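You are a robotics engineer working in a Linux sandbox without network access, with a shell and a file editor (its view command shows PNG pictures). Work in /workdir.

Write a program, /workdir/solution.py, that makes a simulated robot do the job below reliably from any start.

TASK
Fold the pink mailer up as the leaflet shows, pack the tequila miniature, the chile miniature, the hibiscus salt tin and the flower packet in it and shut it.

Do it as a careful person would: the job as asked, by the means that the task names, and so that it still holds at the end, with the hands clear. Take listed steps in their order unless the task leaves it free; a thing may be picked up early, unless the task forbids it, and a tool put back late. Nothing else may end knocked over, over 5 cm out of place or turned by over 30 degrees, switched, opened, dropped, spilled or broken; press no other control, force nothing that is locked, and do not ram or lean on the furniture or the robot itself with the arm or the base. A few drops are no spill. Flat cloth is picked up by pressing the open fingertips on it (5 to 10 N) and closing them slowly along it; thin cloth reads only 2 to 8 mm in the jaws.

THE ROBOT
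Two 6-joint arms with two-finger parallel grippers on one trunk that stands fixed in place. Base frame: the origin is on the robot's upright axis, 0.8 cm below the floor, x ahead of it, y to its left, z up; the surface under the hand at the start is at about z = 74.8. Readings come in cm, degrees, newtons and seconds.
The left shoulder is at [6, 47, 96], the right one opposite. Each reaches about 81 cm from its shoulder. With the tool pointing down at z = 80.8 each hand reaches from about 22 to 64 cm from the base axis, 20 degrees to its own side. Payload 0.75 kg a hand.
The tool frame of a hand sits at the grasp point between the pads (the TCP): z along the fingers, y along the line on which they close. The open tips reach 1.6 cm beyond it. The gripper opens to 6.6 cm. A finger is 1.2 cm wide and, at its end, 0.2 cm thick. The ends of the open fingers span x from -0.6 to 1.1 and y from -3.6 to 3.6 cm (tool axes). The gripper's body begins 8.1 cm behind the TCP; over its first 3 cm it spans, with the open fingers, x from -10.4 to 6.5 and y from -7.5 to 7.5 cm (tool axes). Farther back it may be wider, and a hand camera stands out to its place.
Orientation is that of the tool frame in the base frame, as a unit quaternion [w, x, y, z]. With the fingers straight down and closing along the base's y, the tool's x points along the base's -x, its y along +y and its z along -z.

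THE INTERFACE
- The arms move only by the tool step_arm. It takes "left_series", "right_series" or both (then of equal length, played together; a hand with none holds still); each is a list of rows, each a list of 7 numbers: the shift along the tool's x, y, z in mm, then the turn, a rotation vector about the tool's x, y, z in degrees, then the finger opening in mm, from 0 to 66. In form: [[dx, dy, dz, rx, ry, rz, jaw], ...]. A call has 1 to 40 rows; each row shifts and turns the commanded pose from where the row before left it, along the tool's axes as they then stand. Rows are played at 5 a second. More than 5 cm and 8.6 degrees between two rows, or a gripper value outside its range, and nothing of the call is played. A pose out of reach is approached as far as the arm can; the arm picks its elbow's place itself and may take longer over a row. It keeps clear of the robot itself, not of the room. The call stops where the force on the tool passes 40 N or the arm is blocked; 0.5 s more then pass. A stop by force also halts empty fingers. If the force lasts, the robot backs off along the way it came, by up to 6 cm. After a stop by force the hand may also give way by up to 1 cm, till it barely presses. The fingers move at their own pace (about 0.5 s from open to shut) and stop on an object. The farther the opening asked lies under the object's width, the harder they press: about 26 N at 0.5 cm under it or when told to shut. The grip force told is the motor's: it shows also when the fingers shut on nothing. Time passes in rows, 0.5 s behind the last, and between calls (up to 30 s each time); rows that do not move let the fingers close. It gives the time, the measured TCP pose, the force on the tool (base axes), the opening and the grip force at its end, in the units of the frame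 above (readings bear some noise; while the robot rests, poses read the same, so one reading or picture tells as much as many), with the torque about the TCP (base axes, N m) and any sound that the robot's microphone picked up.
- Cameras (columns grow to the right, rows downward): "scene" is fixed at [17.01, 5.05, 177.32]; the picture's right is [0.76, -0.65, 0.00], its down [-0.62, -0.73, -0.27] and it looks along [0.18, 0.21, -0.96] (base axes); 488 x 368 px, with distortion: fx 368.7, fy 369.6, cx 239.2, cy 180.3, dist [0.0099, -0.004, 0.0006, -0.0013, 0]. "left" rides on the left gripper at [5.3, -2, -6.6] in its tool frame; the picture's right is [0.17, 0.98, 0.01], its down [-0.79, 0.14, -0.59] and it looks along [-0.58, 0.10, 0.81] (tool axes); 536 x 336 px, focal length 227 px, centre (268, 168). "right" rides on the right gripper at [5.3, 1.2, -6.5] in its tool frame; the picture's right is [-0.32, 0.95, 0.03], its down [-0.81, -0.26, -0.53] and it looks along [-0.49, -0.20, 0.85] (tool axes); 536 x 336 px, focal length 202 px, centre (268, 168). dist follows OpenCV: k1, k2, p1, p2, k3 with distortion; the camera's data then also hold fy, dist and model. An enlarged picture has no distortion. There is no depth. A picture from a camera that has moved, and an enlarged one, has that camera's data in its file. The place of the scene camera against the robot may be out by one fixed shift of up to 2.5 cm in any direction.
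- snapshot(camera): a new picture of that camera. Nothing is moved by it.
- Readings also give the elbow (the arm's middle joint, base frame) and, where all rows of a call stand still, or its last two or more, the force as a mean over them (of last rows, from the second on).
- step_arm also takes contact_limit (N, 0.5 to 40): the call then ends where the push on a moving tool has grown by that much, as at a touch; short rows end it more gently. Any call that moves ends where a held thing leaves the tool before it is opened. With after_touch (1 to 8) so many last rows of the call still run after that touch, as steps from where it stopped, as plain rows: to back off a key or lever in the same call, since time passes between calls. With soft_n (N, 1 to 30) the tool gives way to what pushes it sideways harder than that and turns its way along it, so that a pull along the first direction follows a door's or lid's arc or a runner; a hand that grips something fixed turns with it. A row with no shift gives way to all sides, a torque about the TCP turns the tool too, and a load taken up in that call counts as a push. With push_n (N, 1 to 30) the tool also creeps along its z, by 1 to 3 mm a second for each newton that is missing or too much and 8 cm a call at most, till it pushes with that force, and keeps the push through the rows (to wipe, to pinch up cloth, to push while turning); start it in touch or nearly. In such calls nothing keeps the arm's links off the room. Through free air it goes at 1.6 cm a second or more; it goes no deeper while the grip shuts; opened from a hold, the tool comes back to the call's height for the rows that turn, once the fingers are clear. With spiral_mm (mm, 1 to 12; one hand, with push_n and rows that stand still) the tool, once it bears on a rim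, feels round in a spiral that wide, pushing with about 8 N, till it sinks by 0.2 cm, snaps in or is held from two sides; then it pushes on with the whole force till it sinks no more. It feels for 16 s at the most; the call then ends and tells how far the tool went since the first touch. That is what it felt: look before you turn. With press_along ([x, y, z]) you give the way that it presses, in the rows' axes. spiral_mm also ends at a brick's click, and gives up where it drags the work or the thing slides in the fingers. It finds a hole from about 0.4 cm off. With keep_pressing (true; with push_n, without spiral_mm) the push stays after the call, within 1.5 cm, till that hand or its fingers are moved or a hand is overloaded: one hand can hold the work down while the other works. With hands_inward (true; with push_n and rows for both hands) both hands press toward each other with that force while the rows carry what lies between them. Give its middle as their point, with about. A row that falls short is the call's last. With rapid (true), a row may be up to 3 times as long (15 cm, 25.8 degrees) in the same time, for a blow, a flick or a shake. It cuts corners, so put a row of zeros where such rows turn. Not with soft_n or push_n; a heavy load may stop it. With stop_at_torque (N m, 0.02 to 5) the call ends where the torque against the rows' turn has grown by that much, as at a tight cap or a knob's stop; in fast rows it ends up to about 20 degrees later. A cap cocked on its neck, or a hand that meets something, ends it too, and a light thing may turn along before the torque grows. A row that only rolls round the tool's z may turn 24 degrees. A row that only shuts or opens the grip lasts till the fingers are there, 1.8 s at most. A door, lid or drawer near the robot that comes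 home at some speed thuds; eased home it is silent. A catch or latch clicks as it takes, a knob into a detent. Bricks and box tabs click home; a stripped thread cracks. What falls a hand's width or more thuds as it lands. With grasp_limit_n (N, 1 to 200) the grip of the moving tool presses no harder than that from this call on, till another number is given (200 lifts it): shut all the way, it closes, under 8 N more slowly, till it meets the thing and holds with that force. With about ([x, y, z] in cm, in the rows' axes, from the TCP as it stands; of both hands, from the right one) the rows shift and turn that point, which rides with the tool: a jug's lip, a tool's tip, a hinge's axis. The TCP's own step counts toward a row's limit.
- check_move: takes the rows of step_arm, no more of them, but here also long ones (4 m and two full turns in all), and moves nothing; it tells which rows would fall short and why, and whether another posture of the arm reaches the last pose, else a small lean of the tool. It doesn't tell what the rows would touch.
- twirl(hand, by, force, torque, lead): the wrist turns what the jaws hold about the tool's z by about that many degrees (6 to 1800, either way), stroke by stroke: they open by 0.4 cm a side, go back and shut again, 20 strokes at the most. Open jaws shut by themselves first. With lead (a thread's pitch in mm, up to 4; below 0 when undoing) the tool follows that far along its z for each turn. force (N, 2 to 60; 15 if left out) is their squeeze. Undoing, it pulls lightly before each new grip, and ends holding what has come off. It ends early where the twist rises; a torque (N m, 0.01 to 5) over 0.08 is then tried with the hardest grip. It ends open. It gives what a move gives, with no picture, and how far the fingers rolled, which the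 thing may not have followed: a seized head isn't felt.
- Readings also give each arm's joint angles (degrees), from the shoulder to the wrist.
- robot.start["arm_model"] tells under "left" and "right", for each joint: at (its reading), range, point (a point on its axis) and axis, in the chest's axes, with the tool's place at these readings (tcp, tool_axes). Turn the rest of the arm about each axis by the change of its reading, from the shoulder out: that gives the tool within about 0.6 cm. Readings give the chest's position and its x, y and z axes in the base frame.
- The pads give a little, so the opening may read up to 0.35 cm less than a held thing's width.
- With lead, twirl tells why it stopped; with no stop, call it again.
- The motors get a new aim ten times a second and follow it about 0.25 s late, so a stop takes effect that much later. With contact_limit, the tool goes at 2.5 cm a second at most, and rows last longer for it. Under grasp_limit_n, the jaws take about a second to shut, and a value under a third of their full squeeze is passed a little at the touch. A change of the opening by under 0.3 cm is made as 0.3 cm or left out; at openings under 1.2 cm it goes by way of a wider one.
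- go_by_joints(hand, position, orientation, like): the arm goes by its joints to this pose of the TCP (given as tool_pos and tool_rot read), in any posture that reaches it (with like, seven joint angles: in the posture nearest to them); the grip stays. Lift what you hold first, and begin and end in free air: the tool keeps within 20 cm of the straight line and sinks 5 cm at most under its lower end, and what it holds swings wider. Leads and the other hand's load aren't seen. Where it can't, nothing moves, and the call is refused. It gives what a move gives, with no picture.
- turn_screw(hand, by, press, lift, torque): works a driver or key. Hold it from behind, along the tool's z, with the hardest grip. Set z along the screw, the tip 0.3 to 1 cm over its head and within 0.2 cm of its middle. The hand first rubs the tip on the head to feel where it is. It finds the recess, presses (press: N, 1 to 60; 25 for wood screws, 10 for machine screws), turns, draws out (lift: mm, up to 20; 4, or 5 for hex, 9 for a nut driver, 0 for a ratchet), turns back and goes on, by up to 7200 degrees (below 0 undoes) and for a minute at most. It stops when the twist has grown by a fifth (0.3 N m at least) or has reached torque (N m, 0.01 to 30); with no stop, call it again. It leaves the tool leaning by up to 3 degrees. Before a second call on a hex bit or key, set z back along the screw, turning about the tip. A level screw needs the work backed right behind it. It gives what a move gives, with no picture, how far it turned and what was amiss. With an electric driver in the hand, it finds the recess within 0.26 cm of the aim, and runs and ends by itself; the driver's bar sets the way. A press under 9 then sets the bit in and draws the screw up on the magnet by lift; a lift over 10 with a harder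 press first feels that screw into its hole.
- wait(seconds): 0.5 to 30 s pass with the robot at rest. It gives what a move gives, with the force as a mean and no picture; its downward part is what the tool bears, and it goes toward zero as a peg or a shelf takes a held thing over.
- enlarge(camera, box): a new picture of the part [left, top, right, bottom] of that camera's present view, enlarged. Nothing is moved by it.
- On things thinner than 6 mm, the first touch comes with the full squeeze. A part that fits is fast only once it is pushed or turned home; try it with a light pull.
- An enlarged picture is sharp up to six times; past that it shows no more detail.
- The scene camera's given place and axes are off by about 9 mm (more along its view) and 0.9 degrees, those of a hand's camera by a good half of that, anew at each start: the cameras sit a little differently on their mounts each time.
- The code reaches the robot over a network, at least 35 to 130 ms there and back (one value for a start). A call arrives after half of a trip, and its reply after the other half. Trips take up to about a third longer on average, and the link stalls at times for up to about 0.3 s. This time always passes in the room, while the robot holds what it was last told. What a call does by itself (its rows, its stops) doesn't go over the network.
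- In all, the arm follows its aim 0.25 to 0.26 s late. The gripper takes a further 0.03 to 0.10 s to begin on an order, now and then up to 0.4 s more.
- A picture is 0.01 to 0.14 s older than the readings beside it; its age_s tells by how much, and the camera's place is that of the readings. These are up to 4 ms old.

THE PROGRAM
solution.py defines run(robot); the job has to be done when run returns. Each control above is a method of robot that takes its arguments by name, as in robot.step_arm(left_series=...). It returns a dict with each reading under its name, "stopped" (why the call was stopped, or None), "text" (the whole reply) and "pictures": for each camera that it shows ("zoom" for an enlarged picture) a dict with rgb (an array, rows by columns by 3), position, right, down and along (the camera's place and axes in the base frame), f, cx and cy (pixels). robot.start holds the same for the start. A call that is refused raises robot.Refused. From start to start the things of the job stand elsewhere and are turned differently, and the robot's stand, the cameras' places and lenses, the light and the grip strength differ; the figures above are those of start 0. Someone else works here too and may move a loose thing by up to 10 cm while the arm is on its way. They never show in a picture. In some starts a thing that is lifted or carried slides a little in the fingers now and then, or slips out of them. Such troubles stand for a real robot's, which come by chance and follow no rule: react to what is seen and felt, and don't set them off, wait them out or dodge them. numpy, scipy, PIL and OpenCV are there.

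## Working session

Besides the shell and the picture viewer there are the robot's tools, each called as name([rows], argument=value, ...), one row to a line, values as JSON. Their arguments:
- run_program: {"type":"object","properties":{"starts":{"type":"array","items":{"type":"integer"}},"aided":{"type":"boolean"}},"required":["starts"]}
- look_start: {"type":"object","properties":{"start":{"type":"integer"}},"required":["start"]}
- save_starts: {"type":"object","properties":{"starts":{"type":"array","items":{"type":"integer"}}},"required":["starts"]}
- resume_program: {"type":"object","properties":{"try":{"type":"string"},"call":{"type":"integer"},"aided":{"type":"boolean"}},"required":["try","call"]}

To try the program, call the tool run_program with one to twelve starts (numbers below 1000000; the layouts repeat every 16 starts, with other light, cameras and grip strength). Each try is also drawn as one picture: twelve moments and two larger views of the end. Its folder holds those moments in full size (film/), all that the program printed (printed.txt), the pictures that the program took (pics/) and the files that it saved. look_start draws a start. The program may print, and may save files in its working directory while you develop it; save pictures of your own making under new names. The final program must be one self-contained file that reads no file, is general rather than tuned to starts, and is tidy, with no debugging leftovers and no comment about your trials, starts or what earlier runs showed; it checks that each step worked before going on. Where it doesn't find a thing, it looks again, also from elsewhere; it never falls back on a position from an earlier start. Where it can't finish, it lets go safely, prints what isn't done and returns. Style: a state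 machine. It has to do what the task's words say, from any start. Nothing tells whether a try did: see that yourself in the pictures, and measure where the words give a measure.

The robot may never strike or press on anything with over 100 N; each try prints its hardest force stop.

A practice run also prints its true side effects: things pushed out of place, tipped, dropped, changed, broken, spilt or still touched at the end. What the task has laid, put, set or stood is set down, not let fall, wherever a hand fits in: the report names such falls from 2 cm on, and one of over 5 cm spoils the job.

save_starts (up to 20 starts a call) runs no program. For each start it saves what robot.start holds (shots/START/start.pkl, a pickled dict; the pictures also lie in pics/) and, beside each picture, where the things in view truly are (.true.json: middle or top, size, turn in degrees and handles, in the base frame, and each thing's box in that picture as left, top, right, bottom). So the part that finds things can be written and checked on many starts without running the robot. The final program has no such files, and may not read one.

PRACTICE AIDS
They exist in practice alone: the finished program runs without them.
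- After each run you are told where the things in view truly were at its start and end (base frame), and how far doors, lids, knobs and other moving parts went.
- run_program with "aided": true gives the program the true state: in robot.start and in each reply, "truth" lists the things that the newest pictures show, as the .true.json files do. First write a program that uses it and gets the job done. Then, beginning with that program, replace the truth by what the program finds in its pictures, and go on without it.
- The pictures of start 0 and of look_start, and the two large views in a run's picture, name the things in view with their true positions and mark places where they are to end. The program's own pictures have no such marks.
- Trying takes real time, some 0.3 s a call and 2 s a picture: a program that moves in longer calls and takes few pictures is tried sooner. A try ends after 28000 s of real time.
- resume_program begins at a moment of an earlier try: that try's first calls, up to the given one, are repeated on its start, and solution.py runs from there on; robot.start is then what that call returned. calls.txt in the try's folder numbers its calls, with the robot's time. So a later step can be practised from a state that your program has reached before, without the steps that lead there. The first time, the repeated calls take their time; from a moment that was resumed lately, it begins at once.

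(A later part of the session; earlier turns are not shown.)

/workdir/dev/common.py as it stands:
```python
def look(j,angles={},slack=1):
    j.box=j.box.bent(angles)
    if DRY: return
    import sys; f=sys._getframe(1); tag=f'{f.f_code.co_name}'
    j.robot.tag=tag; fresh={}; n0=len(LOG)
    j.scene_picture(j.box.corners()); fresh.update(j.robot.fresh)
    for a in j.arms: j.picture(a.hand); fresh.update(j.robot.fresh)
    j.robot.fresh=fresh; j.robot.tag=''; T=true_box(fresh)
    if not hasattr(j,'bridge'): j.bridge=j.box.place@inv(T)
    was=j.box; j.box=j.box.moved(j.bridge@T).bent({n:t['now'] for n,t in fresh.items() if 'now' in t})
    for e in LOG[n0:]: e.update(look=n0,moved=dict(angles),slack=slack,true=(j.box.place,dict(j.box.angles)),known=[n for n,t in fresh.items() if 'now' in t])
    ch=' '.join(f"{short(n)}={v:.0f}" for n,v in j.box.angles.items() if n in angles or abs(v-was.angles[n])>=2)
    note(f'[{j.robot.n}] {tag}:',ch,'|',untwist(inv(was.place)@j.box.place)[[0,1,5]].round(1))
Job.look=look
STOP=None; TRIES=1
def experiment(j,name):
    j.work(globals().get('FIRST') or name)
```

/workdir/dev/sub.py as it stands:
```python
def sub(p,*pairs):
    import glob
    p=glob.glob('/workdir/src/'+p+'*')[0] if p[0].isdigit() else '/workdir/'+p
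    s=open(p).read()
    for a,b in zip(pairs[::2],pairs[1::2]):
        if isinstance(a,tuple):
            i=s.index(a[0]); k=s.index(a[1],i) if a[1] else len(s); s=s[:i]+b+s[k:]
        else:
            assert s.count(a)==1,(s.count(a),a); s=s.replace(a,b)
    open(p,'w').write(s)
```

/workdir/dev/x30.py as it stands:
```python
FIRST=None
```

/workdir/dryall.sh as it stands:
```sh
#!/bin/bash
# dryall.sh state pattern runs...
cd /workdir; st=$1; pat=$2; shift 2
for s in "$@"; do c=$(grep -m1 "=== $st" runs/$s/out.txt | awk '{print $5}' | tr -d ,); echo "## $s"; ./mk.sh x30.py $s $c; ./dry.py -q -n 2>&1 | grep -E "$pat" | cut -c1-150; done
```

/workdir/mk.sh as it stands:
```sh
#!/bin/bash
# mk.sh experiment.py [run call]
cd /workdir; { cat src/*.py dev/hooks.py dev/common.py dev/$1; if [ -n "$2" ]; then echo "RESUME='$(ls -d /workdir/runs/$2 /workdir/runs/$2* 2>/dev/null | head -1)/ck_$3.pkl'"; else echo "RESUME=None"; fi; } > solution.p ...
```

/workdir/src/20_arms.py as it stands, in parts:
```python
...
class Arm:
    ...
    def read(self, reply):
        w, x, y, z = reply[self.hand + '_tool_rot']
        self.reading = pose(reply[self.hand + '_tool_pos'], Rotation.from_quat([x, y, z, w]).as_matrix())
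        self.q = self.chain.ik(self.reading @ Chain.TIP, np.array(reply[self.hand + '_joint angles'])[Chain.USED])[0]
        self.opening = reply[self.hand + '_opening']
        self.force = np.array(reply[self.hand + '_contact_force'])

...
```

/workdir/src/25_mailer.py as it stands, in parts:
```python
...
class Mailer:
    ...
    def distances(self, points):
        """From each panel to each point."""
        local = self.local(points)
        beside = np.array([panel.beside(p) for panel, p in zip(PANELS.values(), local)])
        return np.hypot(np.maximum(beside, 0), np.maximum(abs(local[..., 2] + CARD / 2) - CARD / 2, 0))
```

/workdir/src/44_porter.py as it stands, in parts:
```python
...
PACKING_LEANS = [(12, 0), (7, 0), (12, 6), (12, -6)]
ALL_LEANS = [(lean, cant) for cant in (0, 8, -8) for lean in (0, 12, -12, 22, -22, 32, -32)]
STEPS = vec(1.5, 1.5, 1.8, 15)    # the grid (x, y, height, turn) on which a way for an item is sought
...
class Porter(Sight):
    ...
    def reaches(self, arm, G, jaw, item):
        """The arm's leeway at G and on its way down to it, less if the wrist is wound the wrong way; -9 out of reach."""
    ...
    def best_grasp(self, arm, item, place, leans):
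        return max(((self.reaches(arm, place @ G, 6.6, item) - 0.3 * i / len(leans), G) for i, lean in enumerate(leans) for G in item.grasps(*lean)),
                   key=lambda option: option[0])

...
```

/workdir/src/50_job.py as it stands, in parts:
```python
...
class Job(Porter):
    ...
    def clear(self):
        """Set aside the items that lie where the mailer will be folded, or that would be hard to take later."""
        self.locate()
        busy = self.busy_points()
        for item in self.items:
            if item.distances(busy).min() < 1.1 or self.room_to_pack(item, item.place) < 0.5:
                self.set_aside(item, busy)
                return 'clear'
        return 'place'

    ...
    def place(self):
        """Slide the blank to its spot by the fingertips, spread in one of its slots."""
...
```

```bash
cd /workdir && python3 - <<'E'
exec(open('dev/sub.py').read())
sub('50',"        for item in self.items:\n            if item.distances(busy)","        for item in sorted(self.items, key=lambda item: -item.place[0, 3]):\n            if item.distances(busy)")
sub('44',"self.reaches(arm, place @ G, 6.6, item) - 0.3 * i / len(leans), G)","self.reaches(arm, place @ G, 6.6, item) * (1 - 0.04 * i), G)",
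"for cant in (0, 8, -8) for lean in (0, 12, -12, 22, -22, 32, -32)]","for lean in (12, 0, -12, 22, -22, 32, -32) for cant in (0, 8, -8)]")
E
./dryall.sh clear "room|hand:|TROU|Err|time|rake|set_down|line|aside|  to|elbow [12]" 074_start17 072_start7 072_start3 072_start2 072_start5 072_start0 | uniq | head -60
```

```text
## 074_start17
    aside chile miniature [42.7  0.9 92. ] 2.205923062631906
      to [ 52. -14.   2.]
set_down:1312 set_down r n=15 [38 62 41 -7 82 37] elbow 33
    aside tequila miniature [  36.32  -14.11 -171.  ] 2.7164257633620137
      to [25.  -9.5 99. ]
time 588.9999999999995 cpu 13.247791735
## 072_start7
    aside chile miniature [54.  -4.4 21. ] 1.7923305706794377
      to [ 58.  -12.5  -9. ]
    aside tequila miniature [  27.9  -13.6 -174. ] 2.256810121421754
      to [  46.   -18.5 -144. ]
unpinch:1026 move l n=4 [ 80  23 128 -83  59 146] room:cam 0.5@3
leave_wing:1829 move l n=9 [ 77   9 145 -87  58 149] room:cam 0.8@0
unpinch:1026 move r n=4 [ 83  39  93 -71  65 127] room:cam 0.5@2
leave_wing:1829 move r n=9 [ 82  25 114 -75  63 133] room:cam 1.0@0
time 600.5999999999996 cpu 24.960018613
## 072_start3
    aside tequila miniature [ 48.96 -17.01 -26.  ] 2.9783725202827425
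      to [ 49.  -18.5   4. ]
    aside flower packet [ 29.6 -12.3   0. ] 2.2334884592044095
      to [ 23.5 -12.5   0. ]
unpinch:1026 move l n=4 [ 80  24 128 -83  59 147] room:cam 0.6@3
leave_wing:1829 move l n=9 [ 77   9 145 -87  57 150] room:cam 0.9@0
unpinch:1026 move r n=4 [ 83  40  93 -71  65 127] room:cam 0.5@2
leave_wing:1829 move r n=9 [ 82  26 114 -75  62 134] room:cam 0.9@0
time 593.3999999999994 cpu 11.286615287
## 072_start2
    aside chile miniature [ 47.64 -13.74 150.  ] 2.945153841909227
      to [ 49.  -18.5 180. ]
    aside tequila miniature [ 39.41  41.55 105.  ] 2.686935891467158
      to [ 40.  46. 165.]
    aside flower packet [ 30.3  -12.63 -62.  ] 2.6994204936008246
      to [ 59.5 -14.   -2. ]
take_up:1258 travel r n=18 [  34   62   28   -7   80 -143] elbow 28
unpinch:1026 move l n=4 [ 80  21 128 -82  60 144] room:cam 0.9@1
time 614.1999999999994 cpu 10.620369807
## 072_start5
    aside flower packet [ 48.19 -15.13 -43.  ] 2.887300027725029
      to [ 50.5 -17.   17. ]
    aside chile miniature [ 29.7   40.97 -36.  ] 2.5157079935935536
      to [26.5 46.  24. ]
back_wall:1601 trace l n=54 [ -3  25 118  67  76 -52] room:arm 0.9@6 hibiscus salt tin:rail 0.8@6
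unpinch:1026 move l n=4 [ 80  23 128 -82  59 146] room:cam 0.6@2
time 598.5999999999996 cpu 13.207118586
## 072_start0
    aside flower packet [ 60.43  42.1  -13.  ] 1.9005980851819417
      to [ 59.5  43.  -73. ]
set_down:1312 set_down l n=10 [  0  48  72  14  58 -80] room:brkt 0.7@9
set_down:1314 move l n=3 [  0  49  72  14  57 -80] room:brkt 0.7@1
set_down:1319 grip l n=2 [  0  49  72  14  57 -80] room:brkt 0.7@0
set_aside:1355 move l n=5 [  0  44  71  13  63 -79] room:brkt 0.7@0
    aside hibiscus salt tin [53.8 -7.   0. ] 2.878217956089314
      to [ 55.  -12.5   0. ]
    aside tequila miniature [  30.97  -17.45 -159.  ] 2.4594826274174046
      to [ 44.5 -20.  171. ]
    aside chile miniature [  24.25   41.17 -142.  ] 1.3229119612465539
      to [  25.    47.5 -172. ]
time 635.5999999999997 cpu 30.216849832
```

```bash
cd /workdir && sed -i 's/TRIES=1/TRIES=2/' dev/common.py && ./mk.sh x30.py && echo ok
```

```text
ok
```

run_program(starts=[9,10,11,12,13,15,4,6,16,18], aided=true)

```text
start 9: the program ran to its end; ended at 1030 s after 669 calls; force stops 1, the hardest at 40 N; side effects: none; picture: runs/075_start9/film.png
truly, at the start (base frame, cm): pink mailer middle [31.8, 16.8, 74.4], turned -39.0 degrees; tequila miniature middle [22.1, 50.1, 75.2], turned 34.0 degrees; pink mailer inside top [32.1, 17.1, 74.5], turned -39.0 degrees; chile miniature middle [27.6, -9.7, 75.2], turned -47.0 degrees; hibiscus salt tin middle [40.2, 48.9, 75.1], turned 177.0 degrees; flower packet middle [42.7, -13.9, 75.2], turned -4.0 degrees; pink mailer front wall middle [26.2, 9.8, 74.4], turned to 0.0 degrees (shut 90.0, open 0.0); pink mailer right front ear middle [35.7, 2.3, 74.4], turned to -0.0 degrees (shut 90.0, open 0.0); pink mailer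 right outer wall middle [41.9, 8.7, 74.4], turned to -0.0 degrees (shut 90.0, open 0.0); pink mailer right wall top middle [44.5, 6.6, 74.4], turned to 0.0 degrees (shut 90.0, open 0.0); pink mailer left front ear middle [16.8, 17.5, 74.4], turned to -0.0 degrees (shut 90.0, open 0.0); pink mailer right inner wall middle [47.1, 4.5, 74.4], turned to 0.0 degrees (shut 90.0, open 0.0); pink mailer left lid wing middle [34.5, 37.5, 74.4], turned to 0.0 degrees (shut 90.0, open 0.0); pink mailer left back ear middle [27.9, 31.2, 74.4], turned to 0.0 degrees (shut 90.0, open 0.0); pink mailer left outer wall middle [21.8, 24.8, 74.4], turned to -0.0 degrees (shut 90.0, open 0.0); pink mailer back wall middle [37.4, 23.7, 74.4], turned to -0.0 degrees (shut 90.0, open 0.0)
truly, at the end (base frame, cm): pink mailer middle [34.1, 8.5, 74.4], turned -90.0 degrees; pink mailer left wall top middle [34.0, 18.0, 80.5], turned to 86.7 degrees (shut 90.0, open 0.0); pink mailer right wall top middle [34.1, -1.0, 80.5], turned to 88.7 degrees (shut 90.0, open 0.0); pink mailer left outer wall middle [34.0, 18.3, 77.4], turned to 89.6 degrees (shut 90.0, open 0.0); pink mailer left lid wing middle [34.1, 17.2, 78.0], turned to 89.0 degrees (shut 90.0, open 0.0); pink mailer left front ear middle [30.7, 18.0, 77.3], turned to 89.5 degrees (shut 90.0, open 0.0); pink mailer left inner wall middle [34.0, 17.6, 77.5], turned to 92.6 degrees (shut 90.0, open 0.0); pink mailer right front ear middle [30.8, -1.0, 77.3], turned to 89.5 degrees (shut 90.0, open 0.0); pink mailer right outer wall middle [34.1, -1.4, 77.4], turned to 89.5 degrees (shut 90.0, open 0.0); pink mailer right lid wing middle [34.1, -0.2, 78.0], turned to 89.0 degrees (shut 90.0, open 0.0); pink mailer right inner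 wall middle [34.1, -0.6, 77.5], turned to 90.6 degrees (shut 90.0, open 0.0); pink mailer lid middle [34.1, 8.5, 80.2], turned to 91.1 degrees (shut 90.0, open 0.0)
truly, parts that move: pink mailer front wall turns from 90 (shut) to 0 (open) degrees: 0 at the start, 0 to 147.7 on the way, 89.1 at the end; pink mailer right front ear turns from 90 (shut) to 0 (open) degrees: -0 at the start, -27.7 to 152.1 on the way, 89.5 at the end; pink mailer right outer wall turns from 90 (shut) to 0 (open) degrees: -0 at the start, -0 to 90.4 on the way, 89.5 at the end; pink mailer right wall top turns from 90 (shut) to 0 (open) degrees: 0 at the start, 0 to 98.8 on the way, 88.7 at the end; pink mailer left front ear turns from 90 (shut) to 0 (open) degrees: -0 at the start, -27.7 to 151.6 on the way, 89.5 at the end; pink mailer right inner wall turns from 90 (shut) to 0 (open) degrees: 0 at the start, 0 to 109.6 on the way, 90.6 at the end; pink mailer left lid wing turns from 90 (shut) to 0 (open) degrees: 0 at the start, -0.6 to 89.7 on the way, 89 at the end; pink mailer left back ear turns from 90 (shut) to 0 (open) degrees: 0 at the start, -14.3 to 137.4 on the way, 89.5 at the end
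place: stopped in row 11 (left hand): the force on the tool passed its limit at 40 N (the readings are from after the stop); the commanded pose is now the measured one
lift_lid: the tuck flap does not come up

start 10: the program ran to its end; ended at 946 s after 590 calls; force stops 0; side effects: none; picture: runs/075_start10/film.png
truly, at the start (base frame, cm): pink mailer middle [30.3, 8.0, 74.7], turned -76.0 degrees; tequila miniature middle [53.4, 36.9, 75.3], turned 51.0 degrees; pink mailer inside top [30.7, 8.1, 74.8], turned -76.0 degrees; chile miniature middle [51.8, -7.4, 75.3], turned -161.0 degrees; hibiscus salt tin middle [52.5, -20.4, 75.4], turned 7.0 degrees; flower packet middle [41.9, 55.5, 75.4], turned -126.0 degrees; pink mailer right front ear middle [24.7, -5.9, 74.7], turned to -0.0 degrees (shut 90.0, open 0.0); pink mailer right outer wall middle [33.4, -4.5, 74.7], turned to -0.0 degrees (shut 90.0, open 0.0); pink mailer right wall top middle [34.2, -7.8, 74.7], turned to 0.0 degrees (shut 90.0, open 0.0); pink mailer right inner wall middle [35.0, -11.0, 74.7], turned to 0.0 degrees (shut 90.0, open 0.0); pink mailer front wall middle [21.6, 5.9, 74.7], turned to 0.0 degrees (shut 90.0, open 0.0); pink mailer right back ear middle [41.8, -1.6, 74.7], turned to 0.0 degrees (shut 90.0, open 0.0); pink mailer left back ear middle [35.9, 21.9, 74.7], turned to 0.0 degrees (shut 90.0, open 0.0); pink mailer left lid wing middle [45.0, 22.9, 74.7], turned to 0.0 degrees (shut 90.0, open 0.0); pink mailer left inner wall middle [25.6, 27.1, 74.7], turned to 0.0 degrees (shut 90.0, open 0.0); pink mailer left wall top middle [26.4, 23.8, 74.7], turned to 0.0 degrees (shut 90.0, open 0.0)
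truly, at the end (base frame, cm): pink mailer middle [35.5, 7.3, 74.7], turned -95.0 degrees; pink mailer left wall top middle [36.3, 16.8, 80.8], turned to 84.6 degrees (shut 90.0, open 0.0); pink mailer right wall top middle [34.7, -2.2, 80.8], turned to 83.6 degrees (shut 90.0, open 0.0); pink mailer left outer wall middle [36.3, 17.1, 77.7], turned to 89.6 degrees (shut 90.0, open 0.0); pink mailer left front ear middle [33.0, 17.0, 77.6], turned to 89.5 degrees (shut 90.0, open 0.0); pink mailer left lid wing middle [36.2, 16.0, 78.3], turned to 89.0 degrees (shut 90.0, open 0.0); pink mailer left inner wall middle [36.3, 16.4, 77.8], turned to 94.7 degrees (shut 90.0, open 0.0); pink mailer right front ear middle [31.4, -1.9, 77.6], turned to 89.5 degrees (shut 90.0, open 0.0); pink mailer right outer wall middle [34.7, -2.5, 77.7], turned to 89.6 degrees (shut 90.0, open 0.0); pink mailer right lid wing middle [34.8, -1.4, 78.3], turned to 89.0 degrees (shut 90.0, open 0.0); pink mailer right inner wall middle [34.7, -1.8, 77.8], turned to 95.7 degrees (shut 90.0, open 0.0); pink mailer lid middle [35.5, 7.3, 80.5], turned to 91.1 degrees (shut 90.0, open 0.0)
truly, parts that move: pink mailer right front ear turns from 90 (shut) to 0 (open) degrees: -0 at the start, -10.1 to 152.6 on the way, 89.5 at the end; pink mailer right outer wall turns from 90 (shut) to 0 (open) degrees: -0 at the start, -0 to 90.4 on the way, 89.6 at the end; pink mailer right wall top turns from 90 (shut) to 0 (open) degrees: 0 at the start, 0 to 98.6 on the way, 83.6 at the end; pink mailer right inner wall turns from 90 (shut) to 0 (open) degrees: 0 at the start, -1 to 110.3 on the way, 95.7 at the end; pink mailer front wall turns from 90 (shut) to 0 (open) degrees: 0 at the start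, 0 to 141.1 on the way, 89.1 at the end; pink mailer right back ear turns from 90 (shut) to 0 (open) degrees: 0 at the start, -16.5 to 135.8 on the way, 89.5 at the end; pink mailer left back ear turns from 90 (shut) to 0 (open) degrees: 0 at the start, -16.5 to 146.1 on the way, 89.5 at the end; pink mailer left lid wing turns from 90 (shut) to 0 (open) degrees: 0 at the start, -0.5 to 89.5 on the way, 89 at the end

start 11: the program ran to its end; ended at 1051 s after 631 calls; force stops 0; side effects: none; picture: runs/075_start11/film.png
truly, at the start (base frame, cm): pink mailer middle [30.4, 18.6, 74.7], turned -87.0 degrees; tequila miniature middle [25.1, -8.3, 75.5], turned -39.0 degrees; pink mailer inside top [30.8, 18.6, 74.9], turned -87.0 degrees; chile miniature middle [52.3, 38.9, 75.5], turned -131.0 degrees; hibiscus salt tin middle [29.4, 48.6, 75.4], turned 3.0 degrees; flower packet middle [42.2, -1.4, 75.5], turned -102.0 degrees; pink mailer right outer wall middle [31.0, 5.7, 74.7], turned to -0.0 degrees (shut 90.0, open 0.0); pink mailer right wall top middle [31.2, 2.3, 74.7], turned to 0.0 degrees (shut 90.0, open 0.0); pink mailer right front ear middle [22.2, 6.1, 74.7], turned to -0.0 degrees (shut 90.0, open 0.0); pink mailer right inner wall middle [31.3, -1.0, 74.7], turned to 0.0 degrees (shut 90.0, open 0.0); pink mailer right back ear middle [39.8, 6.9, 74.7], turned to 0.0 degrees (shut 90.0, open 0.0); pink mailer front wall middle [21.5, 18.2, 74.7], turned to 0.0 degrees (shut 90.0, open 0.0); pink mailer back wall middle [39.4, 19.0, 74.7], turned to -0.0 degrees (shut 90.0, open 0.0); pink mailer right lid wing middle [48.8, 8.5, 74.7], turned to 0.0 degrees (shut 90.0, open 0.0); pink mailer lid middle [48.2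, 19.4, 74.7], turned to -0.0 degrees (shut 90.0, open 0.0); pink mailer left front ear middle [21.1, 30.3, 74.7], turned to -0.0 degrees (shut 90.0, open 0.0)
truly, at the end (base frame, cm): pink mailer middle [35.1, 7.0, 74.7], turned -90.0 degrees; pink mailer left wall top middle [35.1, 16.6, 80.9], turned to 84.1 degrees (shut 90.0, open 0.0); pink mailer right wall top middle [35.2, -2.5, 80.8], turned to 87.2 degrees (shut 90.0, open 0.0); pink mailer left outer wall middle [35.1, 16.9, 77.8], turned to 89.6 degrees (shut 90.0, open 0.0); pink mailer right front ear middle [31.9, -2.5, 77.7], turned to 89.5 degrees (shut 90.0, open 0.0); pink mailer left lid wing middle [35.1, 15.8, 78.3], turned to 89.0 degrees (shut 90.0, open 0.0); pink mailer left front ear middle [31.8, 16.5, 77.7], turned to 89.5 degrees (shut 90.0, open 0.0); pink mailer left inner wall middle [35.1, 16.2, 77.9], turned to 95.2 degrees (shut 90.0, open 0.0); pink mailer right outer wall middle [35.2, -2.8, 77.8], turned to 89.6 degrees (shut 90.0, open 0.0); pink mailer right lid wing middle [35.2, -1.7, 78.3], turned to 89.0 degrees (shut 90.0, open 0.0); pink mailer right inner wall middle [35.2, -2.1, 77.9], turned to 92.1 degrees (shut 90.0, open 0.0); pink mailer lid middle [35.2, 7.0, 80.6], turned to 91.1 degrees (shut 90.0, open 0.0); pink mailer front wall middle [29.2, 7.0, 77.7], turned to 89.2 degrees (shut 90.0, open 0.0); pink mailer tuck flap middle [29.5, 7.0, 77.6], turned to 88.5 degrees (shut 90.0, open 0.0)
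truly, parts that move: pink mailer right outer wall turns from 90 (shut) to 0 (open) degrees: -0 at the start, -0 to 90.4 on the way, 89.6 at the end; pink mailer right wall top turns from 90 (shut) to 0 (open) degrees: 0 at the start, 0 to 98.6 on the way, 87.2 at the end; pink mailer right front ear turns from 90 (shut) to 0 (open) degrees: -0 at the start, -19.8 to 153.1 on the way, 89.5 at the end; pink mailer right inner wall turns from 90 (shut) to 0 (open) degrees: 0 at the start, -1.2 to 110.3 on the way, 92.1 at the end; pink mailer right back ear turns from 90 (shut) to 0 (open) degrees: 0 at the start, -14.8 to 142.7 on the way, 89.5 at the end; pink mailer front wall turns from 90 (shut) to 0 (open) degrees: 0 at the start, 0 to 144.9 on the way, 89.2 at the end; pink mailer back wall turns from 90 (shut) to 0 (open) degrees: -0 at the start, -0 to 143.1 on the way, 91.2 at the end; pink mailer right lid wing turns from 90 (shut) to 0 (open) degrees: 0 at the start, 0 to 90.9 on the way, 89 at the end

start 12: the program ran to its end; ended at 1041 s after 721 calls; force stops 1, the hardest at 40 N; side effects: none; picture: runs/075_start12/film.png
truly, at the start (base frame, cm): pink mailer middle [29.5, 22.6, 73.9], turned -102.0 degrees; tequila miniature middle [43.6, -15.3, 74.7], turned -51.0 degrees; pink mailer inside top [29.9, 22.5, 74.1], turned -102.0 degrees; chile miniature middle [34.0, -3.0, 74.7], turned -6.0 degrees; hibiscus salt tin middle [52.9, 36.3, 74.7], turned -37.0 degrees; flower packet middle [40.4, 50.2, 74.7], turned 56.0 degrees; pink mailer right wall top middle [26.1, 6.7, 73.9], turned to 0.0 degrees (shut 90.0, open 0.0); pink mailer right inner wall middle [25.5, 3.4, 73.9], turned to 0.0 degrees (shut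 90.0, open 0.0); pink mailer right outer wall middle [26.9, 10.0, 73.9], turned to -0.0 degrees (shut 90.0, open 0.0); pink mailer right back ear middle [35.6, 8.9, 73.9], turned to 0.0 degrees (shut 90.0, open 0.0); pink mailer right front ear middle [18.4, 12.6, 73.9], turned to -0.0 degrees (shut 90.0, open 0.0); pink mailer left inner wall middle [33.6, 41.8, 73.9], turned to 0.0 degrees (shut 90.0, open 0.0); pink mailer left wall top middle [32.9, 38.6, 73.9], turned to 0.0 degrees (shut 90.0, open 0.0); pink mailer left outer wall middle [32.2, 35.2, 73.9], turned to -0.0 degrees (shut 90.0, open 0.0); pink mailer right lid wing middle [44.7, 8.2, 73.9], turned to 0.0 degrees (shut 90.0, open 0.0); pink mailer left back ear middle [40.7, 32.6, 73.9], turned to 0.0 degrees (shut 90.0, open 0.0)
truly, at the end (base frame, cm): pink mailer middle [33.8, 6.7, 73.9], turned -89.0 degrees; pink mailer right wall top middle [34.0, -2.8, 80.1], turned to 80.7 degrees (shut 90.0, open 0.0); pink mailer left wall top middle [33.7, 16.2, 80.1], turned to 88.3 degrees (shut 90.0, open 0.0); pink mailer right front ear middle [30.6, -2.8, 76.9], turned to 89.5 degrees (shut 90.0, open 0.0); pink mailer left outer wall middle [33.7, 16.6, 77.0], turned to 89.5 degrees (shut 90.0, open 0.0); pink mailer right outer wall middle [34.0, -3.1, 77.0], turned to 89.6 degrees (shut 90.0, open 0.0); pink mailer left lid wing middle [33.8, 15.5, 77.6], turned to 89.0 degrees (shut 90.0, open 0.0); pink mailer right lid wing middle [34.0, -2.0, 77.6], turned to 89.0 degrees (shut 90.0, open 0.0); pink mailer left inner wall middle [33.7, 15.9, 77.1], turned to 91.0 degrees (shut 90.0, open 0.0); pink mailer right inner wall middle [34.0, -2.4, 77.2], turned to 98.5 degrees (shut 90.0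, open 0.0); pink mailer lid middle [33.9, 6.7, 79.8], turned to 91.1 degrees (shut 90.0, open 0.0); pink mailer front wall middle [27.9, 6.6, 77.0], turned to 89.1 degrees (shut 90.0, open 0.0); pink mailer tuck flap middle [28.2, 6.7, 76.9], turned to 88.5 degrees (shut 90.0, open 0.0)
truly, parts that move: pink mailer right wall top turns from 90 (shut) to 0 (open) degrees: 0 at the start, 0 to 98.3 on the way, 80.7 at the end; pink mailer right inner wall turns from 90 (shut) to 0 (open) degrees: 0 at the start, 0 to 109.7 on the way, 98.5 at the end; pink mailer right outer wall turns from 90 (shut) to 0 (open) degrees: -0 at the start, -0 to 90.4 on the way, 89.6 at the end; pink mailer right back ear turns from 90 (shut) to 0 (open) degrees: 0 at the start, -16.6 to 138.6 on the way, 89.5 at the end; pink mailer right front ear turns from 90 (shut) to 0 (open) degrees: -0 at the start, -14.8 to 155.7 on the way, 89.5 at the end; pink mailer left inner wall turns from 90 (shut) to 0 (open) degrees: 0 at the start, 0 to 109.7 on the way, 91 at the end; pink mailer left wall top turns from 90 (shut) to 0 (open) degrees: 0 at the start, 0 to 98.8 on the way, 88.3 at the end; pink mailer left outer wall turns from 90 (shut) to 0 (open) degrees: -0 at the start, -0 to 90.4 on the way, 89.5 at the end
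clear: the chile miniature is not where it was
place: a pose is out of reach
recovering: a pose is out of reach
recovering: a pose is out of reach
recovering: a pose is out of reach
front_wall: stopped in row 37 (left hand): the force on the tool passed its limit at 40 N (the readings are from after the stop); the commanded pose is now the measured one
tuck: a pose is out of reach
recovering: a pose is out of reach
recovering: a pose is out of reach
recovering: a pose is out of reach

start 13: the program ran to its end; ended at 1238 s after 833 calls; force stops 1, the hardest at 40 N; side effects: none; picture: runs/075_start13/film.png
truly, at the start (base frame, cm): pink mailer middle [48.4, 13.2, 73.4], turned 38.0 degrees; tequila miniature middle [31.2, -11.7, 74.1], turned 154.0 degrees; pink mailer inside top [48.1, 13.5, 73.5], turned 38.0 degrees; chile miniature middle [51.3, 44.8, 74.1], turned -52.0 degrees; hibiscus salt tin middle [51.3, -16.3, 74.1], turned -93.0 degrees; flower packet middle [36.2, 45.8, 74.1], turned 24.0 degrees; pink mailer left inner wall middle [32.9, 1.1, 73.4], turned to 0.0 degrees (shut 90.0, open 0.0); pink mailer left wall top middle [35.5, 3.1, 73.4], turned to 0.0 degrees (shut 90.0, open 0.0); pink mailer left outer wall middle [38.2, 5.2, 73.4], turned to -0.0 degrees (shut 90.0, open 0.0); pink mailer right lid wing middle [46.0, 34.0, 73.4], turned to 0.0 degrees (shut 90.0, open 0.0); pink mailer left front ear middle [44.3, -1.3, 73.4], turned to -0.0 degrees (shut 90.0, open 0.0); pink mailer tuck flap middle [32.2, 33.8, 73.4], turned to -0.0 degrees (shut 90.0, open 0.0); pink mailer lid middle [37.4, 27.1, 73.4], turned to -0.0 degrees (shut 90.0, open 0.0); pink mailer left back ear middle [33.4, 12.6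, 73.4], turned to 0.0 degrees (shut 90.0, open 0.0); pink mailer right back ear middle [52.5, 27.6, 73.4], turned to 0.0 degrees (shut 90.0, open 0.0); pink mailer back wall middle [42.8, 20.2, 73.4], turned to -0.0 degrees (shut 90.0, open 0.0)
truly, at the end (base frame, cm): pink mailer middle [36.1, 7.2, 73.4], turned -96.0 degrees; pink mailer left wall top middle [37.1, 16.7, 79.5], turned to 88.6 degrees (shut 90.0, open 0.0); pink mailer right wall top middle [35.1, -2.3, 79.5], turned to 88.5 degrees (shut 90.0, open 0.0); pink mailer left outer wall middle [37.1, 17.0, 76.4], turned to 89.5 degrees (shut 90.0, open 0.0); pink mailer left lid wing middle [37.0, 15.9, 77.0], turned to 89.0 degrees (shut 90.0, open 0.0); pink mailer left inner wall middle [37.0, 16.3, 76.5], turned to 90.8 degrees (shut 90.0, open 0.0); pink mailer right front ear middle [31.8, -1.9, 76.3], turned to 89.5 degrees (shut 90.0, open 0.0); pink mailer right outer wall middle [35.1, -2.6, 76.4], turned to 89.5 degrees (shut 90.0, open 0.0); pink mailer right lid wing middle [35.2, -1.5, 77.0], turned to 89.0 degrees (shut 90.0, open 0.0); pink mailer right inner wall middle [35.2, -1.9, 76.5], turned to 90.9 degrees (shut 90.0, open 0.0); pink mailer lid middle [36.1, 7.2, 79.2], turned to 91.1 degrees (shut 90.0, open 0.0)
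truly, parts that move: pink mailer left inner wall turns from 90 (shut) to 0 (open) degrees: 0 at the start, 0 to 109.7 on the way, 90.8 at the end; pink mailer left wall top turns from 90 (shut) to 0 (open) degrees: 0 at the start, 0 to 98.9 on the way, 88.6 at the end; pink mailer left outer wall turns from 90 (shut) to 0 (open) degrees: -0 at the start, -0 to 90.4 on the way, 89.5 at the end; pink mailer right lid wing turns from 90 (shut) to 0 (open) degrees: 0 at the start, 0 to 89.3 on the way, 89 at the end; pink mailer left front ear turns from 90 (shut) to 0 (open) degrees: -0 at the start, -14.8 to 144.6 on the way, 89.5 at the end; pink mailer tuck flap turns from 90 (shut) to 0 (open) degrees: -0 at the start, -11.6 to 120.5 on the way, 88.5 at the end; pink mailer lid turns from 90 (shut) to 0 (open) degrees: -0 at the start, -22.3 to 91.1 on the way, 91.1 at the end; pink mailer left back ear turns from 90 (shut) to 0 (open) degrees: 0 at the start, -16.7 to 139.9 on the way, 89.5 at the end
place: a pose is out of reach
recovering: a pose is out of reach
recovering: a pose is out of reach
lift_lid: the tuck flap does not come up
lift_lid: the tuck flap does not come up
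front_wall: stopped in row 22 (right hand): the force on the tool passed its limit at 40 N (the readings are from after the stop); the commanded pose is now the measured one

start 15: the program ran to its end; ended at 979 s after 620 calls; force stops 0; side effects: none; picture: runs/075_start15/film.png
truly, at the start (base frame, cm): pink mailer middle [29.7, 21.7, 73.9], turned -90.0 degrees; tequila miniature middle [26.6, 51.1, 74.7], turned -84.0 degrees; pink mailer inside top [30.1, 21.7, 74.0], turned -90.0 degrees; chile miniature middle [33.6, -13.4, 74.7], turned -150.0 degrees; hibiscus salt tin middle [50.9, 48.4, 74.6], turned 25.0 degrees; flower packet middle [23.0, -11.1, 74.6], turned -52.0 degrees; pink mailer right inner wall middle [29.5, 2.1, 73.9], turned to 0.0 degrees (shut 90.0, open 0.0); pink mailer right wall top middle [29.6, 5.4, 73.9], turned to 0.0 degrees (shut 90.0, open 0.0); pink mailer right outer wall middle [29.6, 8.8, 73.9], turned to -0.0 degrees (shut 90.0, open 0.0); pink mailer right front ear middle [20.8, 9.6, 73.9], turned to -0.0 degrees (shut 90.0, open 0.0); pink mailer right back ear middle [38.4, 9.5, 73.9], turned to 0.0 degrees (shut 90.0, open 0.0); pink mailer front wall middle [20.8, 21.8, 73.9], turned to 0.0 degrees (shut 90.0, open 0.0); pink mailer right lid wing middle [47.4, 10.6, 73.9], turned to 0.0 degrees (shut 90.0, open 0.0); pink mailer back wall middle [38.6, 21.6, 73.9], turned to -0.0 degrees (shut 90.0, open 0.0); pink mailer left wall top middle [29.8, 38.0, 73.9], turned to 0.0 degrees (shut 90.0, open 0.0); pink mailer left inner wall middle [29.8, 41.3, 73.9], turned to 0.0 degrees (shut 90.0, open 0.0)
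truly, at the end (base frame, cm): pink mailer middle [34.8, 7.0, 73.9], turned -93.0 degrees; vodka bottle middle [42.5, -48.1, 92.0], turned -125.0 degrees; dry vermouth bottle middle [56.2, -44.3, 111.7], turned -110.0 degrees; pink mailer left wall top middle [35.3, 16.5, 80.0], turned to 88.1 degrees (shut 90.0, open 0.0); pink mailer right wall top middle [34.2, -2.5, 80.0], turned to 87.1 degrees (shut 90.0, open 0.0); pink mailer left outer wall middle [35.3, 16.8, 76.9], turned to 89.5 degrees (shut 90.0, open 0.0); pink mailer left front ear middle [32.0, 16.7, 76.8], turned to 89.5 degrees (shut 90.0, open 0.0); pink mailer right outer wall middle [34.2, -2.8, 76.9], turned to 89.6 degrees (shut 90.0, open 0.0); pink mailer left lid wing middle [35.3, 15.7, 77.5], turned to 89.0 degrees (shut 90.0, open 0.0); pink mailer left inner wall middle [35.3, 16.1, 77.0], turned to 91.2 degrees (shut 90.0, open 0.0); pink mailer right lid wing middle [34.3, -1.7, 77.5], turned to 89.0 degrees (shut 90.0, open 0.0); pink mailer right inner wall middle [34.2, -2.1, 77.0], turned to 92.3 degrees (shut 90.0, open 0.0); pink mailer lid middle [34.8, 7.0, 79.7], turned to 91.1 degrees (shut 90.0, open 0.0)
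truly, parts that move: pink mailer right inner wall turns from 90 (shut) to 0 (open) degrees: 0 at the start, 0 to 111 on the way, 92.3 at the end; pink mailer right wall top turns from 90 (shut) to 0 (open) degrees: 0 at the start, 0 to 98.6 on the way, 87.1 at the end; pink mailer right outer wall turns from 90 (shut) to 0 (open) degrees: -0 at the start, -0 to 90.4 on the way, 89.6 at the end; pink mailer right front ear turns from 90 (shut) to 0 (open) degrees: -0 at the start, -13.4 to 152.8 on the way, 89.5 at the end; pink mailer right back ear turns from 90 (shut) to 0 (open) degrees: 0 at the start, -16.6 to 144 on the way, 89.5 at the end; pink mailer front wall turns from 90 (shut) to 0 (open) degrees: 0 at the start, 0 to 142.7 on the way, 89.1 at the end; pink mailer right lid wing turns from 90 (shut) to 0 (open) degrees: 0 at the start, 0 to 90 on the way, 89 at the end; pink mailer back wall turns from 90 (shut) to 0 (open) degrees: -0 at the start, -0 to 143.4 on the way, 91.2 at the end

start 4: the program ran to its end; ended at 984 s after 611 calls; force stops 0; side effects: none; picture: runs/075_start4/film.png
truly, at the start (base frame, cm): pink mailer middle [28.6, 21.3, 74.5], turned -84.0 degrees; tequila miniature middle [31.5, 53.6, 75.2], turned 127.0 degrees; pink mailer inside top [29.0, 21.3, 74.7], turned -84.0 degrees; chile miniature middle [24.5, -16.0, 75.2], turned 130.0 degrees; hibiscus salt tin middle [48.5, -0.5, 75.3], turned -90.0 degrees; flower packet middle [45.0, 46.7, 75.3], turned -113.0 degrees; pink mailer right inner wall middle [30.8, 1.8, 74.5], turned to 0.0 degrees (shut 90.0, open 0.0); pink mailer right wall top middle [30.4, 5.1, 74.5], turned to 0.0 degrees (shut 90.0, open 0.0); pink mailer right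 outer wall middle [30.0, 8.5, 74.5], turned to -0.0 degrees (shut 90.0, open 0.0); pink mailer right front ear middle [21.2, 8.3, 74.5], turned to -0.0 degrees (shut 90.0, open 0.0); pink mailer right back ear middle [38.7, 10.2, 74.5], turned to 0.0 degrees (shut 90.0, open 0.0); pink mailer left back ear middle [36.0, 34.3, 74.5], turned to 0.0 degrees (shut 90.0, open 0.0); pink mailer left lid wing middle [45.1, 34.2, 74.5], turned to 0.0 degrees (shut 90.0, open 0.0); pink mailer left inner wall middle [26.4, 40.8, 74.5], turned to 0.0 degrees (shut 90.0, open 0.0); pink mailer left wall top middle [26.8, 37.5, 74.5], turned to 0.0 degrees (shut 90.0, open 0.0); pink mailer left outer wall middle [27.2, 34.1, 74.5], turned to -0.0 degrees (shut 90.0, open 0.0)
truly, at the end (base frame, cm): pink mailer middle [35.9, 7.1, 74.5], turned -96.0 degrees; vodka bottle middle [40.8, -48.5, 93.9], turned -41.0 degrees; pink mailer left wall top middle [36.9, 16.5, 80.7], turned to 82.9 degrees (shut 90.0, open 0.0); pink mailer right wall top middle [34.9, -2.4, 80.7], turned to 89.5 degrees (shut 90.0, open 0.0); pink mailer left outer wall middle [36.9, 16.9, 77.6], turned to 89.6 degrees (shut 90.0, open 0.0); pink mailer left front ear middle [33.5, 16.9, 77.5], turned to 89.5 degrees (shut 90.0, open 0.0); pink mailer left lid wing middle [36.8, 15.8, 78.2], turned to 89.0 degrees (shut 90.0, open 0.0); pink mailer left inner wall middle [36.8, 16.2, 77.7], turned to 96.4 degrees (shut 90.0, open 0.0); pink mailer right outer wall middle [34.9, -2.7, 77.6], turned to 89.5 degrees (shut 90.0, open 0.0); pink mailer right lid wing middle [35.0, -1.6, 78.2], turned to 89.0 degrees (shut 90.0, open 0.0); pink mailer right inner wall middle [34.9, -2.0, 77.7], turned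 to 89.8 degrees (shut 90.0, open 0.0); pink mailer lid middle [35.9, 7.1, 80.4], turned to 91.1 degrees (shut 90.0, open 0.0); leaflet middle [69.1, 25.1, 87.7], turned -81.0 degrees
truly, parts that move: pink mailer right inner wall turns from 90 (shut) to 0 (open) degrees: 0 at the start, 0 to 110.6 on the way, 89.8 at the end; pink mailer right wall top turns from 90 (shut) to 0 (open) degrees: 0 at the start, 0 to 98.7 on the way, 89.5 at the end; pink mailer right outer wall turns from 90 (shut) to 0 (open) degrees: -0 at the start, -0 to 90.4 on the way, 89.5 at the end; pink mailer right front ear turns from 90 (shut) to 0 (open) degrees: -0 at the start, -14.1 to 152.7 on the way, 89.5 at the end; pink mailer right back ear turns from 90 (shut) to 0 (open) degrees: 0 at the start, -12.5 to 141.1 on the way, 89.5 at the end; pink mailer left back ear turns from 90 (shut) to 0 (open) degrees: 0 at the start, -12.5 to 144.1 on the way, 89.5 at the end; pink mailer left lid wing turns from 90 (shut) to 0 (open) degrees: 0 at the start, -2.1 to 90.3 on the way, 89 at the end; pink mailer left inner wall turns from 90 (shut) to 0 (open) degrees: 0 at the start, 0 to 110.1 on the way, 96.4 at the end
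pack: the chile miniature is not where it was

start 6: the program ran to its end; ended at 991 s after 599 calls; force stops 1, the hardest at 40 N; side effects: none; picture: runs/075_start6/film.png
truly, at the start (base frame, cm): pink mailer middle [33.6, 8.9, 74.7], turned -71.0 degrees; tequila miniature middle [23.4, -11.4, 75.5], turned 0.0 degrees; pink mailer inside top [34.0, 9.0, 74.9], turned -71.0 degrees; chile miniature middle [33.5, 52.6, 75.5], turned 29.0 degrees; hibiscus salt tin middle [56.0, 29.7, 75.4], turned 24.0 degrees; flower packet middle [50.0, -9.4, 75.5], turned -162.0 degrees; pink mailer right outer wall middle [37.9, -3.3, 74.7], turned to -0.0 degrees (shut 90.0, open 0.0); pink mailer right wall top middle [39.0, -6.5, 74.7], turned to 0.0 degrees (shut 90.0, open 0.0); pink mailer right front ear middle [29.3, -5.5, 74.7], turned to -0.0 degrees (shut 90.0, open 0.0); pink mailer right inner wall middle [40.1, -9.7, 74.7], turned to 0.0 degrees (shut 90.0, open 0.0); pink mailer right back ear middle [45.9, 0.3, 74.7], turned to 0.0 degrees (shut 90.0, open 0.0); pink mailer front wall middle [25.2, 5.9, 74.7], turned to 0.0 degrees (shut 90.0, open 0.0); pink mailer back wall middle [42.1, 11.8, 74.7], turned to -0.0 degrees (shut 90.0, open 0.0); pink mailer right lid wing middle [54.1, 4.4, 74.7], turned to 0.0 degrees (shut 90.0, open 0.0); pink mailer left inner wall middle [27.1, 27.4, 74.7], turned to 0.0 degrees (shut 90.0, open 0.0); pink mailer left back ear middle [37.9, 23.2, 74.7], turned to 0.0 degrees (shut 90.0, open 0.0)
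truly, at the end (base frame, cm): pink mailer middle [35.0, 6.8, 74.7], turned -93.0 degrees; pink mailer left wall top middle [35.5, 16.3, 80.9], turned to 81.1 degrees (shut 90.0, open 0.0); pink mailer right wall top middle [34.4, -2.7, 80.9], turned to 85.3 degrees (shut 90.0, open 0.0); pink mailer left outer wall middle [35.6, 16.7, 77.8], turned to 89.6 degrees (shut 90.0, open 0.0); pink mailer left front ear middle [32.2, 16.5, 77.7], turned to 89.5 degrees (shut 90.0, open 0.0); pink mailer right outer wall middle [34.4, -3.0, 77.8], turned to 89.6 degrees (shut 90.0, open 0.0); pink mailer left lid wing middle [35.5, 15.6, 78.4], turned to 89.0 degrees (shut 90.0, open 0.0); pink mailer left inner wall middle [35.5, 16.0, 77.9], turned to 98.2 degrees (shut 90.0, open 0.0); pink mailer right lid wing middle [34.5, -1.9, 78.4], turned to 89.0 degrees (shut 90.0, open 0.0); pink mailer right inner wall middle [34.5, -2.3, 77.9], turned to 94.0 degrees (shut 90.0, open 0.0); pink mailer lid middle [35.0, 6.8, 80.6], turned to 91.1 degrees (shut 90.0, open 0.0); pink mailer front wall middle [29.1, 7.2, 77.8], turned to 89.1 degrees (shut 90.0, open 0.0); pink mailer tuck flap middle [29.4, 7.2, 77.7], turned to 88.5 degrees (shut 90.0, open 0.0)
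truly, parts that move: pink mailer right outer wall turns from 90 (shut) to 0 (open) degrees: -0 at the start, -0 to 90.4 on the way, 89.6 at the end; pink mailer right wall top turns from 90 (shut) to 0 (open) degrees: 0 at the start, 0 to 98.7 on the way, 85.3 at the end; pink mailer right front ear turns from 90 (shut) to 0 (open) degrees: -0 at the start, -14.7 to 152.4 on the way, 89.5 at the end; pink mailer right inner wall turns from 90 (shut) to 0 (open) degrees: 0 at the start, -1 to 109.5 on the way, 94 at the end; pink mailer right back ear turns from 90 (shut) to 0 (open) degrees: 0 at the start, -12.5 to 144.4 on the way, 89.5 at the end; pink mailer front wall turns from 90 (shut) to 0 (open) degrees: 0 at the start, 0 to 143.3 on the way, 89.1 at the end; pink mailer back wall turns from 90 (shut) to 0 (open) degrees: -0 at the start, -0 to 142 on the way, 91.2 at the end; pink mailer right lid wing turns from 90 (shut) to 0 (open) degrees: 0 at the start, 0 to 89.5 on the way, 89 at the end
place: stopped in row 11 (left hand): the force on the tool passed its limit at 40 N (the readings are from after the stop); the commanded pose is now the measured one

start 16: the program ran to its end; ended at 1116 s after 650 calls; force stops 0; side effects: none; picture: runs/075_start16/film.png
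truly, at the start (base frame, cm): pink mailer middle [42.5, 23.2, 75.0], turned 86.0 degrees; tequila miniature middle [30.9, -17.4, 75.7], turned 110.0 degrees; pink mailer inside top [42.1, 23.2, 75.1], turned 86.0 degrees; chile miniature middle [24.7, 41.4, 75.7], turned 115.0 degrees; hibiscus salt tin middle [53.7, -7.2, 75.7], turned 24.0 degrees; flower packet middle [60.6, 41.6, 75.8], turned -106.0 degrees; pink mailer left inner wall middle [41.0, 3.6, 75.0], turned to 0.0 degrees (shut 90.0, open 0.0); pink mailer right back ear middle [34.6, 35.9, 75.0], turned to 0.0 degrees (shut 90.0, open 0.0); pink mailer left back ear middle [32.8, 11.8, 75.0], turned to 0.0 degrees (shut 90.0, open 0.0); pink mailer left wall top middle [41.3, 6.9, 75.0], turned to 0.0 degrees (shut 90.0, open 0.0); pink mailer right lid wing middle [25.5, 35.4, 75.0], turned to 0.0 degrees (shut 90.0, open 0.0); pink mailer left lid wing middle [23.9, 13.6, 75.0], turned to 0.0 degrees (shut 90.0, open 0.0); pink mailer right wall top middle [43.7, 39.4, 75.0], turned to 0.0 degrees (shut 90.0, open 0.0); pink mailer right inner wall middle [43.9, 42.8, 75.0], turned to 0.0 degrees (shut 90.0, open 0.0); pink mailer right outer wall middle [43.4, 36.1, 75.0], turned to -0.0 degrees (shut 90.0, open 0.0); pink mailer left outer wall middle [41.5, 10.3, 75.0], turned to -0.0 degrees (shut 90.0, open 0.0)
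truly, at the end (base frame, cm): pink mailer middle [34.5, 7.3, 75.0], turned -96.0 degrees; pink mailer left wall top middle [35.4, 16.8, 81.1], turned to 84.5 degrees (shut 90.0, open 0.0); pink mailer right wall top middle [33.6, -2.1, 81.1], turned to 84.3 degrees (shut 90.0, open 0.0); pink mailer left outer wall middle [35.5, 17.2, 78.1], turned to 89.6 degrees (shut 90.0, open 0.0); pink mailer left front ear middle [32.1, 17.1, 77.9], turned to 89.5 degrees (shut 90.0, open 0.0); pink mailer left lid wing middle [35.4, 16.0, 78.6], turned to 89.0 degrees (shut 90.0, open 0.0); pink mailer left inner wall middle [35.4, 16.4, 78.1], turned to 94.8 degrees (shut 90.0, open 0.0); pink mailer right front ear middle [30.3, -1.8, 77.9], turned to 89.5 degrees (shut 90.0, open 0.0); pink mailer right outer wall middle [33.6, -2.5, 78.1], turned to 89.6 degrees (shut 90.0, open 0.0); pink mailer right lid wing middle [33.7, -1.4, 78.6], turned to 89.0 degrees (shut 90.0, open 0.0); pink mailer right inner wall middle [33.6, -1.8, 78.1], turned to 95.0 degrees (shut 90.0, open 0.0); pink mailer lid middle [34.5, 7.3, 80.8], turned to 91.1 degrees (shut 90.0, open 0.0); pink mailer front wall middle [28.6, 7.9, 78.0], turned to 89.2 degrees (shut 90.0, open 0.0); pink mailer tuck flap middle [28.9, 7.9, 77.9], turned to 88.5 degrees (shut 90.0, open 0.0)
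truly, parts that move: pink mailer left inner wall turns from 90 (shut) to 0 (open) degrees: 0 at the start, 0 to 106.6 on the way, 94.8 at the end; pink mailer right back ear turns from 90 (shut) to 0 (open) degrees: 0 at the start, -14.3 to 135.8 on the way, 89.5 at the end; pink mailer left back ear turns from 90 (shut) to 0 (open) degrees: 0 at the start, -14.3 to 140 on the way, 89.5 at the end; pink mailer left wall top turns from 90 (shut) to 0 (open) degrees: 0 at the start, -0.9 to 99.2 on the way, 84.5 at the end; pink mailer right lid wing turns from 90 (shut) to 0 (open) degrees: 0 at the start, 0 to 90.5 on the way, 89 at the end; pink mailer left lid wing turns from 90 (shut) to 0 (open) degrees: 0 at the start, -2 to 89.1 on the way, 89 at the end; pink mailer right wall top turns from 90 (shut) to 0 (open) degrees: 0 at the start, 0 to 98.1 on the way, 84.3 at the end; pink mailer right inner wall turns from 90 (shut) to 0 (open) degrees: 0 at the start, 0 to 109.9 on the way, 95 at the end
clear: the flower packet is not where it was

start 18: the program ran to its end; ended at 1019 s after 630 calls; force stops 1, the hardest at 40 N; side effects: none; picture: runs/075_start18/film.png
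truly, at the start (base frame, cm): pink mailer middle [33.3, 10.9, 75.0], turned -62.0 degrees; tequila miniature middle [39.2, 41.6, 75.7], turned 13.0 degrees; pink mailer inside top [33.7, 11.1, 75.1], turned -62.0 degrees; chile miniature middle [47.6, -13.5, 75.7], turned 60.0 degrees; hibiscus salt tin middle [55.8, 39.6, 75.8], turned -11.0 degrees; flower packet middle [30.3, -12.3, 75.8], turned -153.0 degrees; pink mailer right front ear middle [31.3, -3.9, 75.0], turned to -0.0 degrees (shut 90.0, open 0.0); pink mailer right outer wall middle [39.5, -0.4, 75.0], turned to -0.0 degrees (shut 90.0, open 0.0); pink mailer right wall top middle [41.1, -3.4, 75.0], turned to 0.0 degrees (shut 90.0, open 0.0); pink mailer right inner wall middle [42.7, -6.3, 75.0], turned to 0.0 degrees (shut 90.0, open 0.0); pink mailer front wall middle [25.5, 6.7, 75.0], turned to 0.0 degrees (shut 90.0, open 0.0); pink mailer right back ear middle [46.8, 4.5, 75.0], turned to 0.0 degrees (shut 90.0, open 0.0); pink mailer back wall middle [41.2, 15.2, 75.0], turned to -0.0 degrees (shut 90.0, open 0.0); pink mailer left back ear middle [35.3, 25.8, 75.0], turned to 0.0 degrees (shut 90.0, open 0.0); pink mailer right lid wing middle [54.2, 9.8, 75.0], turned to 0.0 degrees (shut 90.0, open 0.0); pink mailer left outer wall middle [27.2, 22.3, 75.0], turned to -0.0 degrees (shut 90.0, open 0.0)
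truly, at the end (base frame, cm): pink mailer middle [35.2, 7.0, 75.0], turned -95.0 degrees; pink mailer right wall top middle [34.3, -2.5, 81.1], turned to 85.4 degrees (shut 90.0, open 0.0); pink mailer left wall top middle [36.1, 16.5, 81.1], turned to 85.4 degrees (shut 90.0, open 0.0); pink mailer right front ear middle [31.0, -2.2, 78.0], turned to 89.5 degrees (shut 90.0, open 0.0); pink mailer left outer wall middle [36.1, 16.8, 78.1], turned to 89.6 degrees (shut 90.0, open 0.0); pink mailer left front ear middle [32.8, 16.8, 78.0], turned to 89.5 degrees (shut 90.0, open 0.0); pink mailer right outer wall middle [34.3, -2.8, 78.1], turned to 89.6 degrees (shut 90.0, open 0.0); pink mailer right lid wing middle [34.4, -1.7, 78.6], turned to 89.0 degrees (shut 90.0, open 0.0); pink mailer left lid wing middle [36.0, 15.7, 78.6], turned to 89.0 degrees (shut 90.0, open 0.0); pink mailer left inner wall middle [36.1, 16.1, 78.2], turned to 93.9 degrees (shut 90.0, open 0.0); pink mailer right inner wall middle [34.4, -2.1, 78.2], turned to 93.9 degrees (shut 90.0, open 0.0); vodka bottle middle [36.7, -54.7, 93.3], turned -120.0 degrees; pink mailer lid middle [35.2, 7.0, 80.9], turned to 91.1 degrees (shut 90.0, open 0.0); pink mailer front wall middle [29.3, 7.6, 78.0], turned to 89.2 degrees (shut 90.0, open 0.0); pink mailer tuck flap middle [29.6, 7.5, 77.9], turned to 88.5 degrees (shut 90.0, open 0.0)
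truly, parts that move: pink mailer right front ear turns from 90 (shut) to 0 (open) degrees: -0 at the start, -14.5 to 151.6 on the way, 89.5 at the end; pink mailer right outer wall turns from 90 (shut) to 0 (open) degrees: -0 at the start, -0 to 90.4 on the way, 89.6 at the end; pink mailer right wall top turns from 90 (shut) to 0 (open) degrees: 0 at the start, 0 to 98.7 on the way, 85.4 at the end; pink mailer right inner wall turns from 90 (shut) to 0 (open) degrees: 0 at the start, -1 to 110.7 on the way, 93.9 at the end; pink mailer front wall turns from 90 (shut) to 0 (open) degrees: 0 at the start, 0 to 143.2 on the way, 89.2 at the end; pink mailer right back ear turns from 90 (shut) to 0 (open) degrees: 0 at the start, -18.2 to 142.2 on the way, 89.5 at the end; pink mailer back wall turns from 90 (shut) to 0 (open) degrees: -0 at the start, -0.1 to 144 on the way, 91.2 at the end; pink mailer left back ear turns from 90 (shut) to 0 (open) degrees: 0 at the start, -18.2 to 144 on the way, 89.5 at the end
front_wall: stopped in row 37 (left hand): the force on the tool passed its limit at 40 N (the readings are from after the stop); the commanded pose is now the measured one
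```

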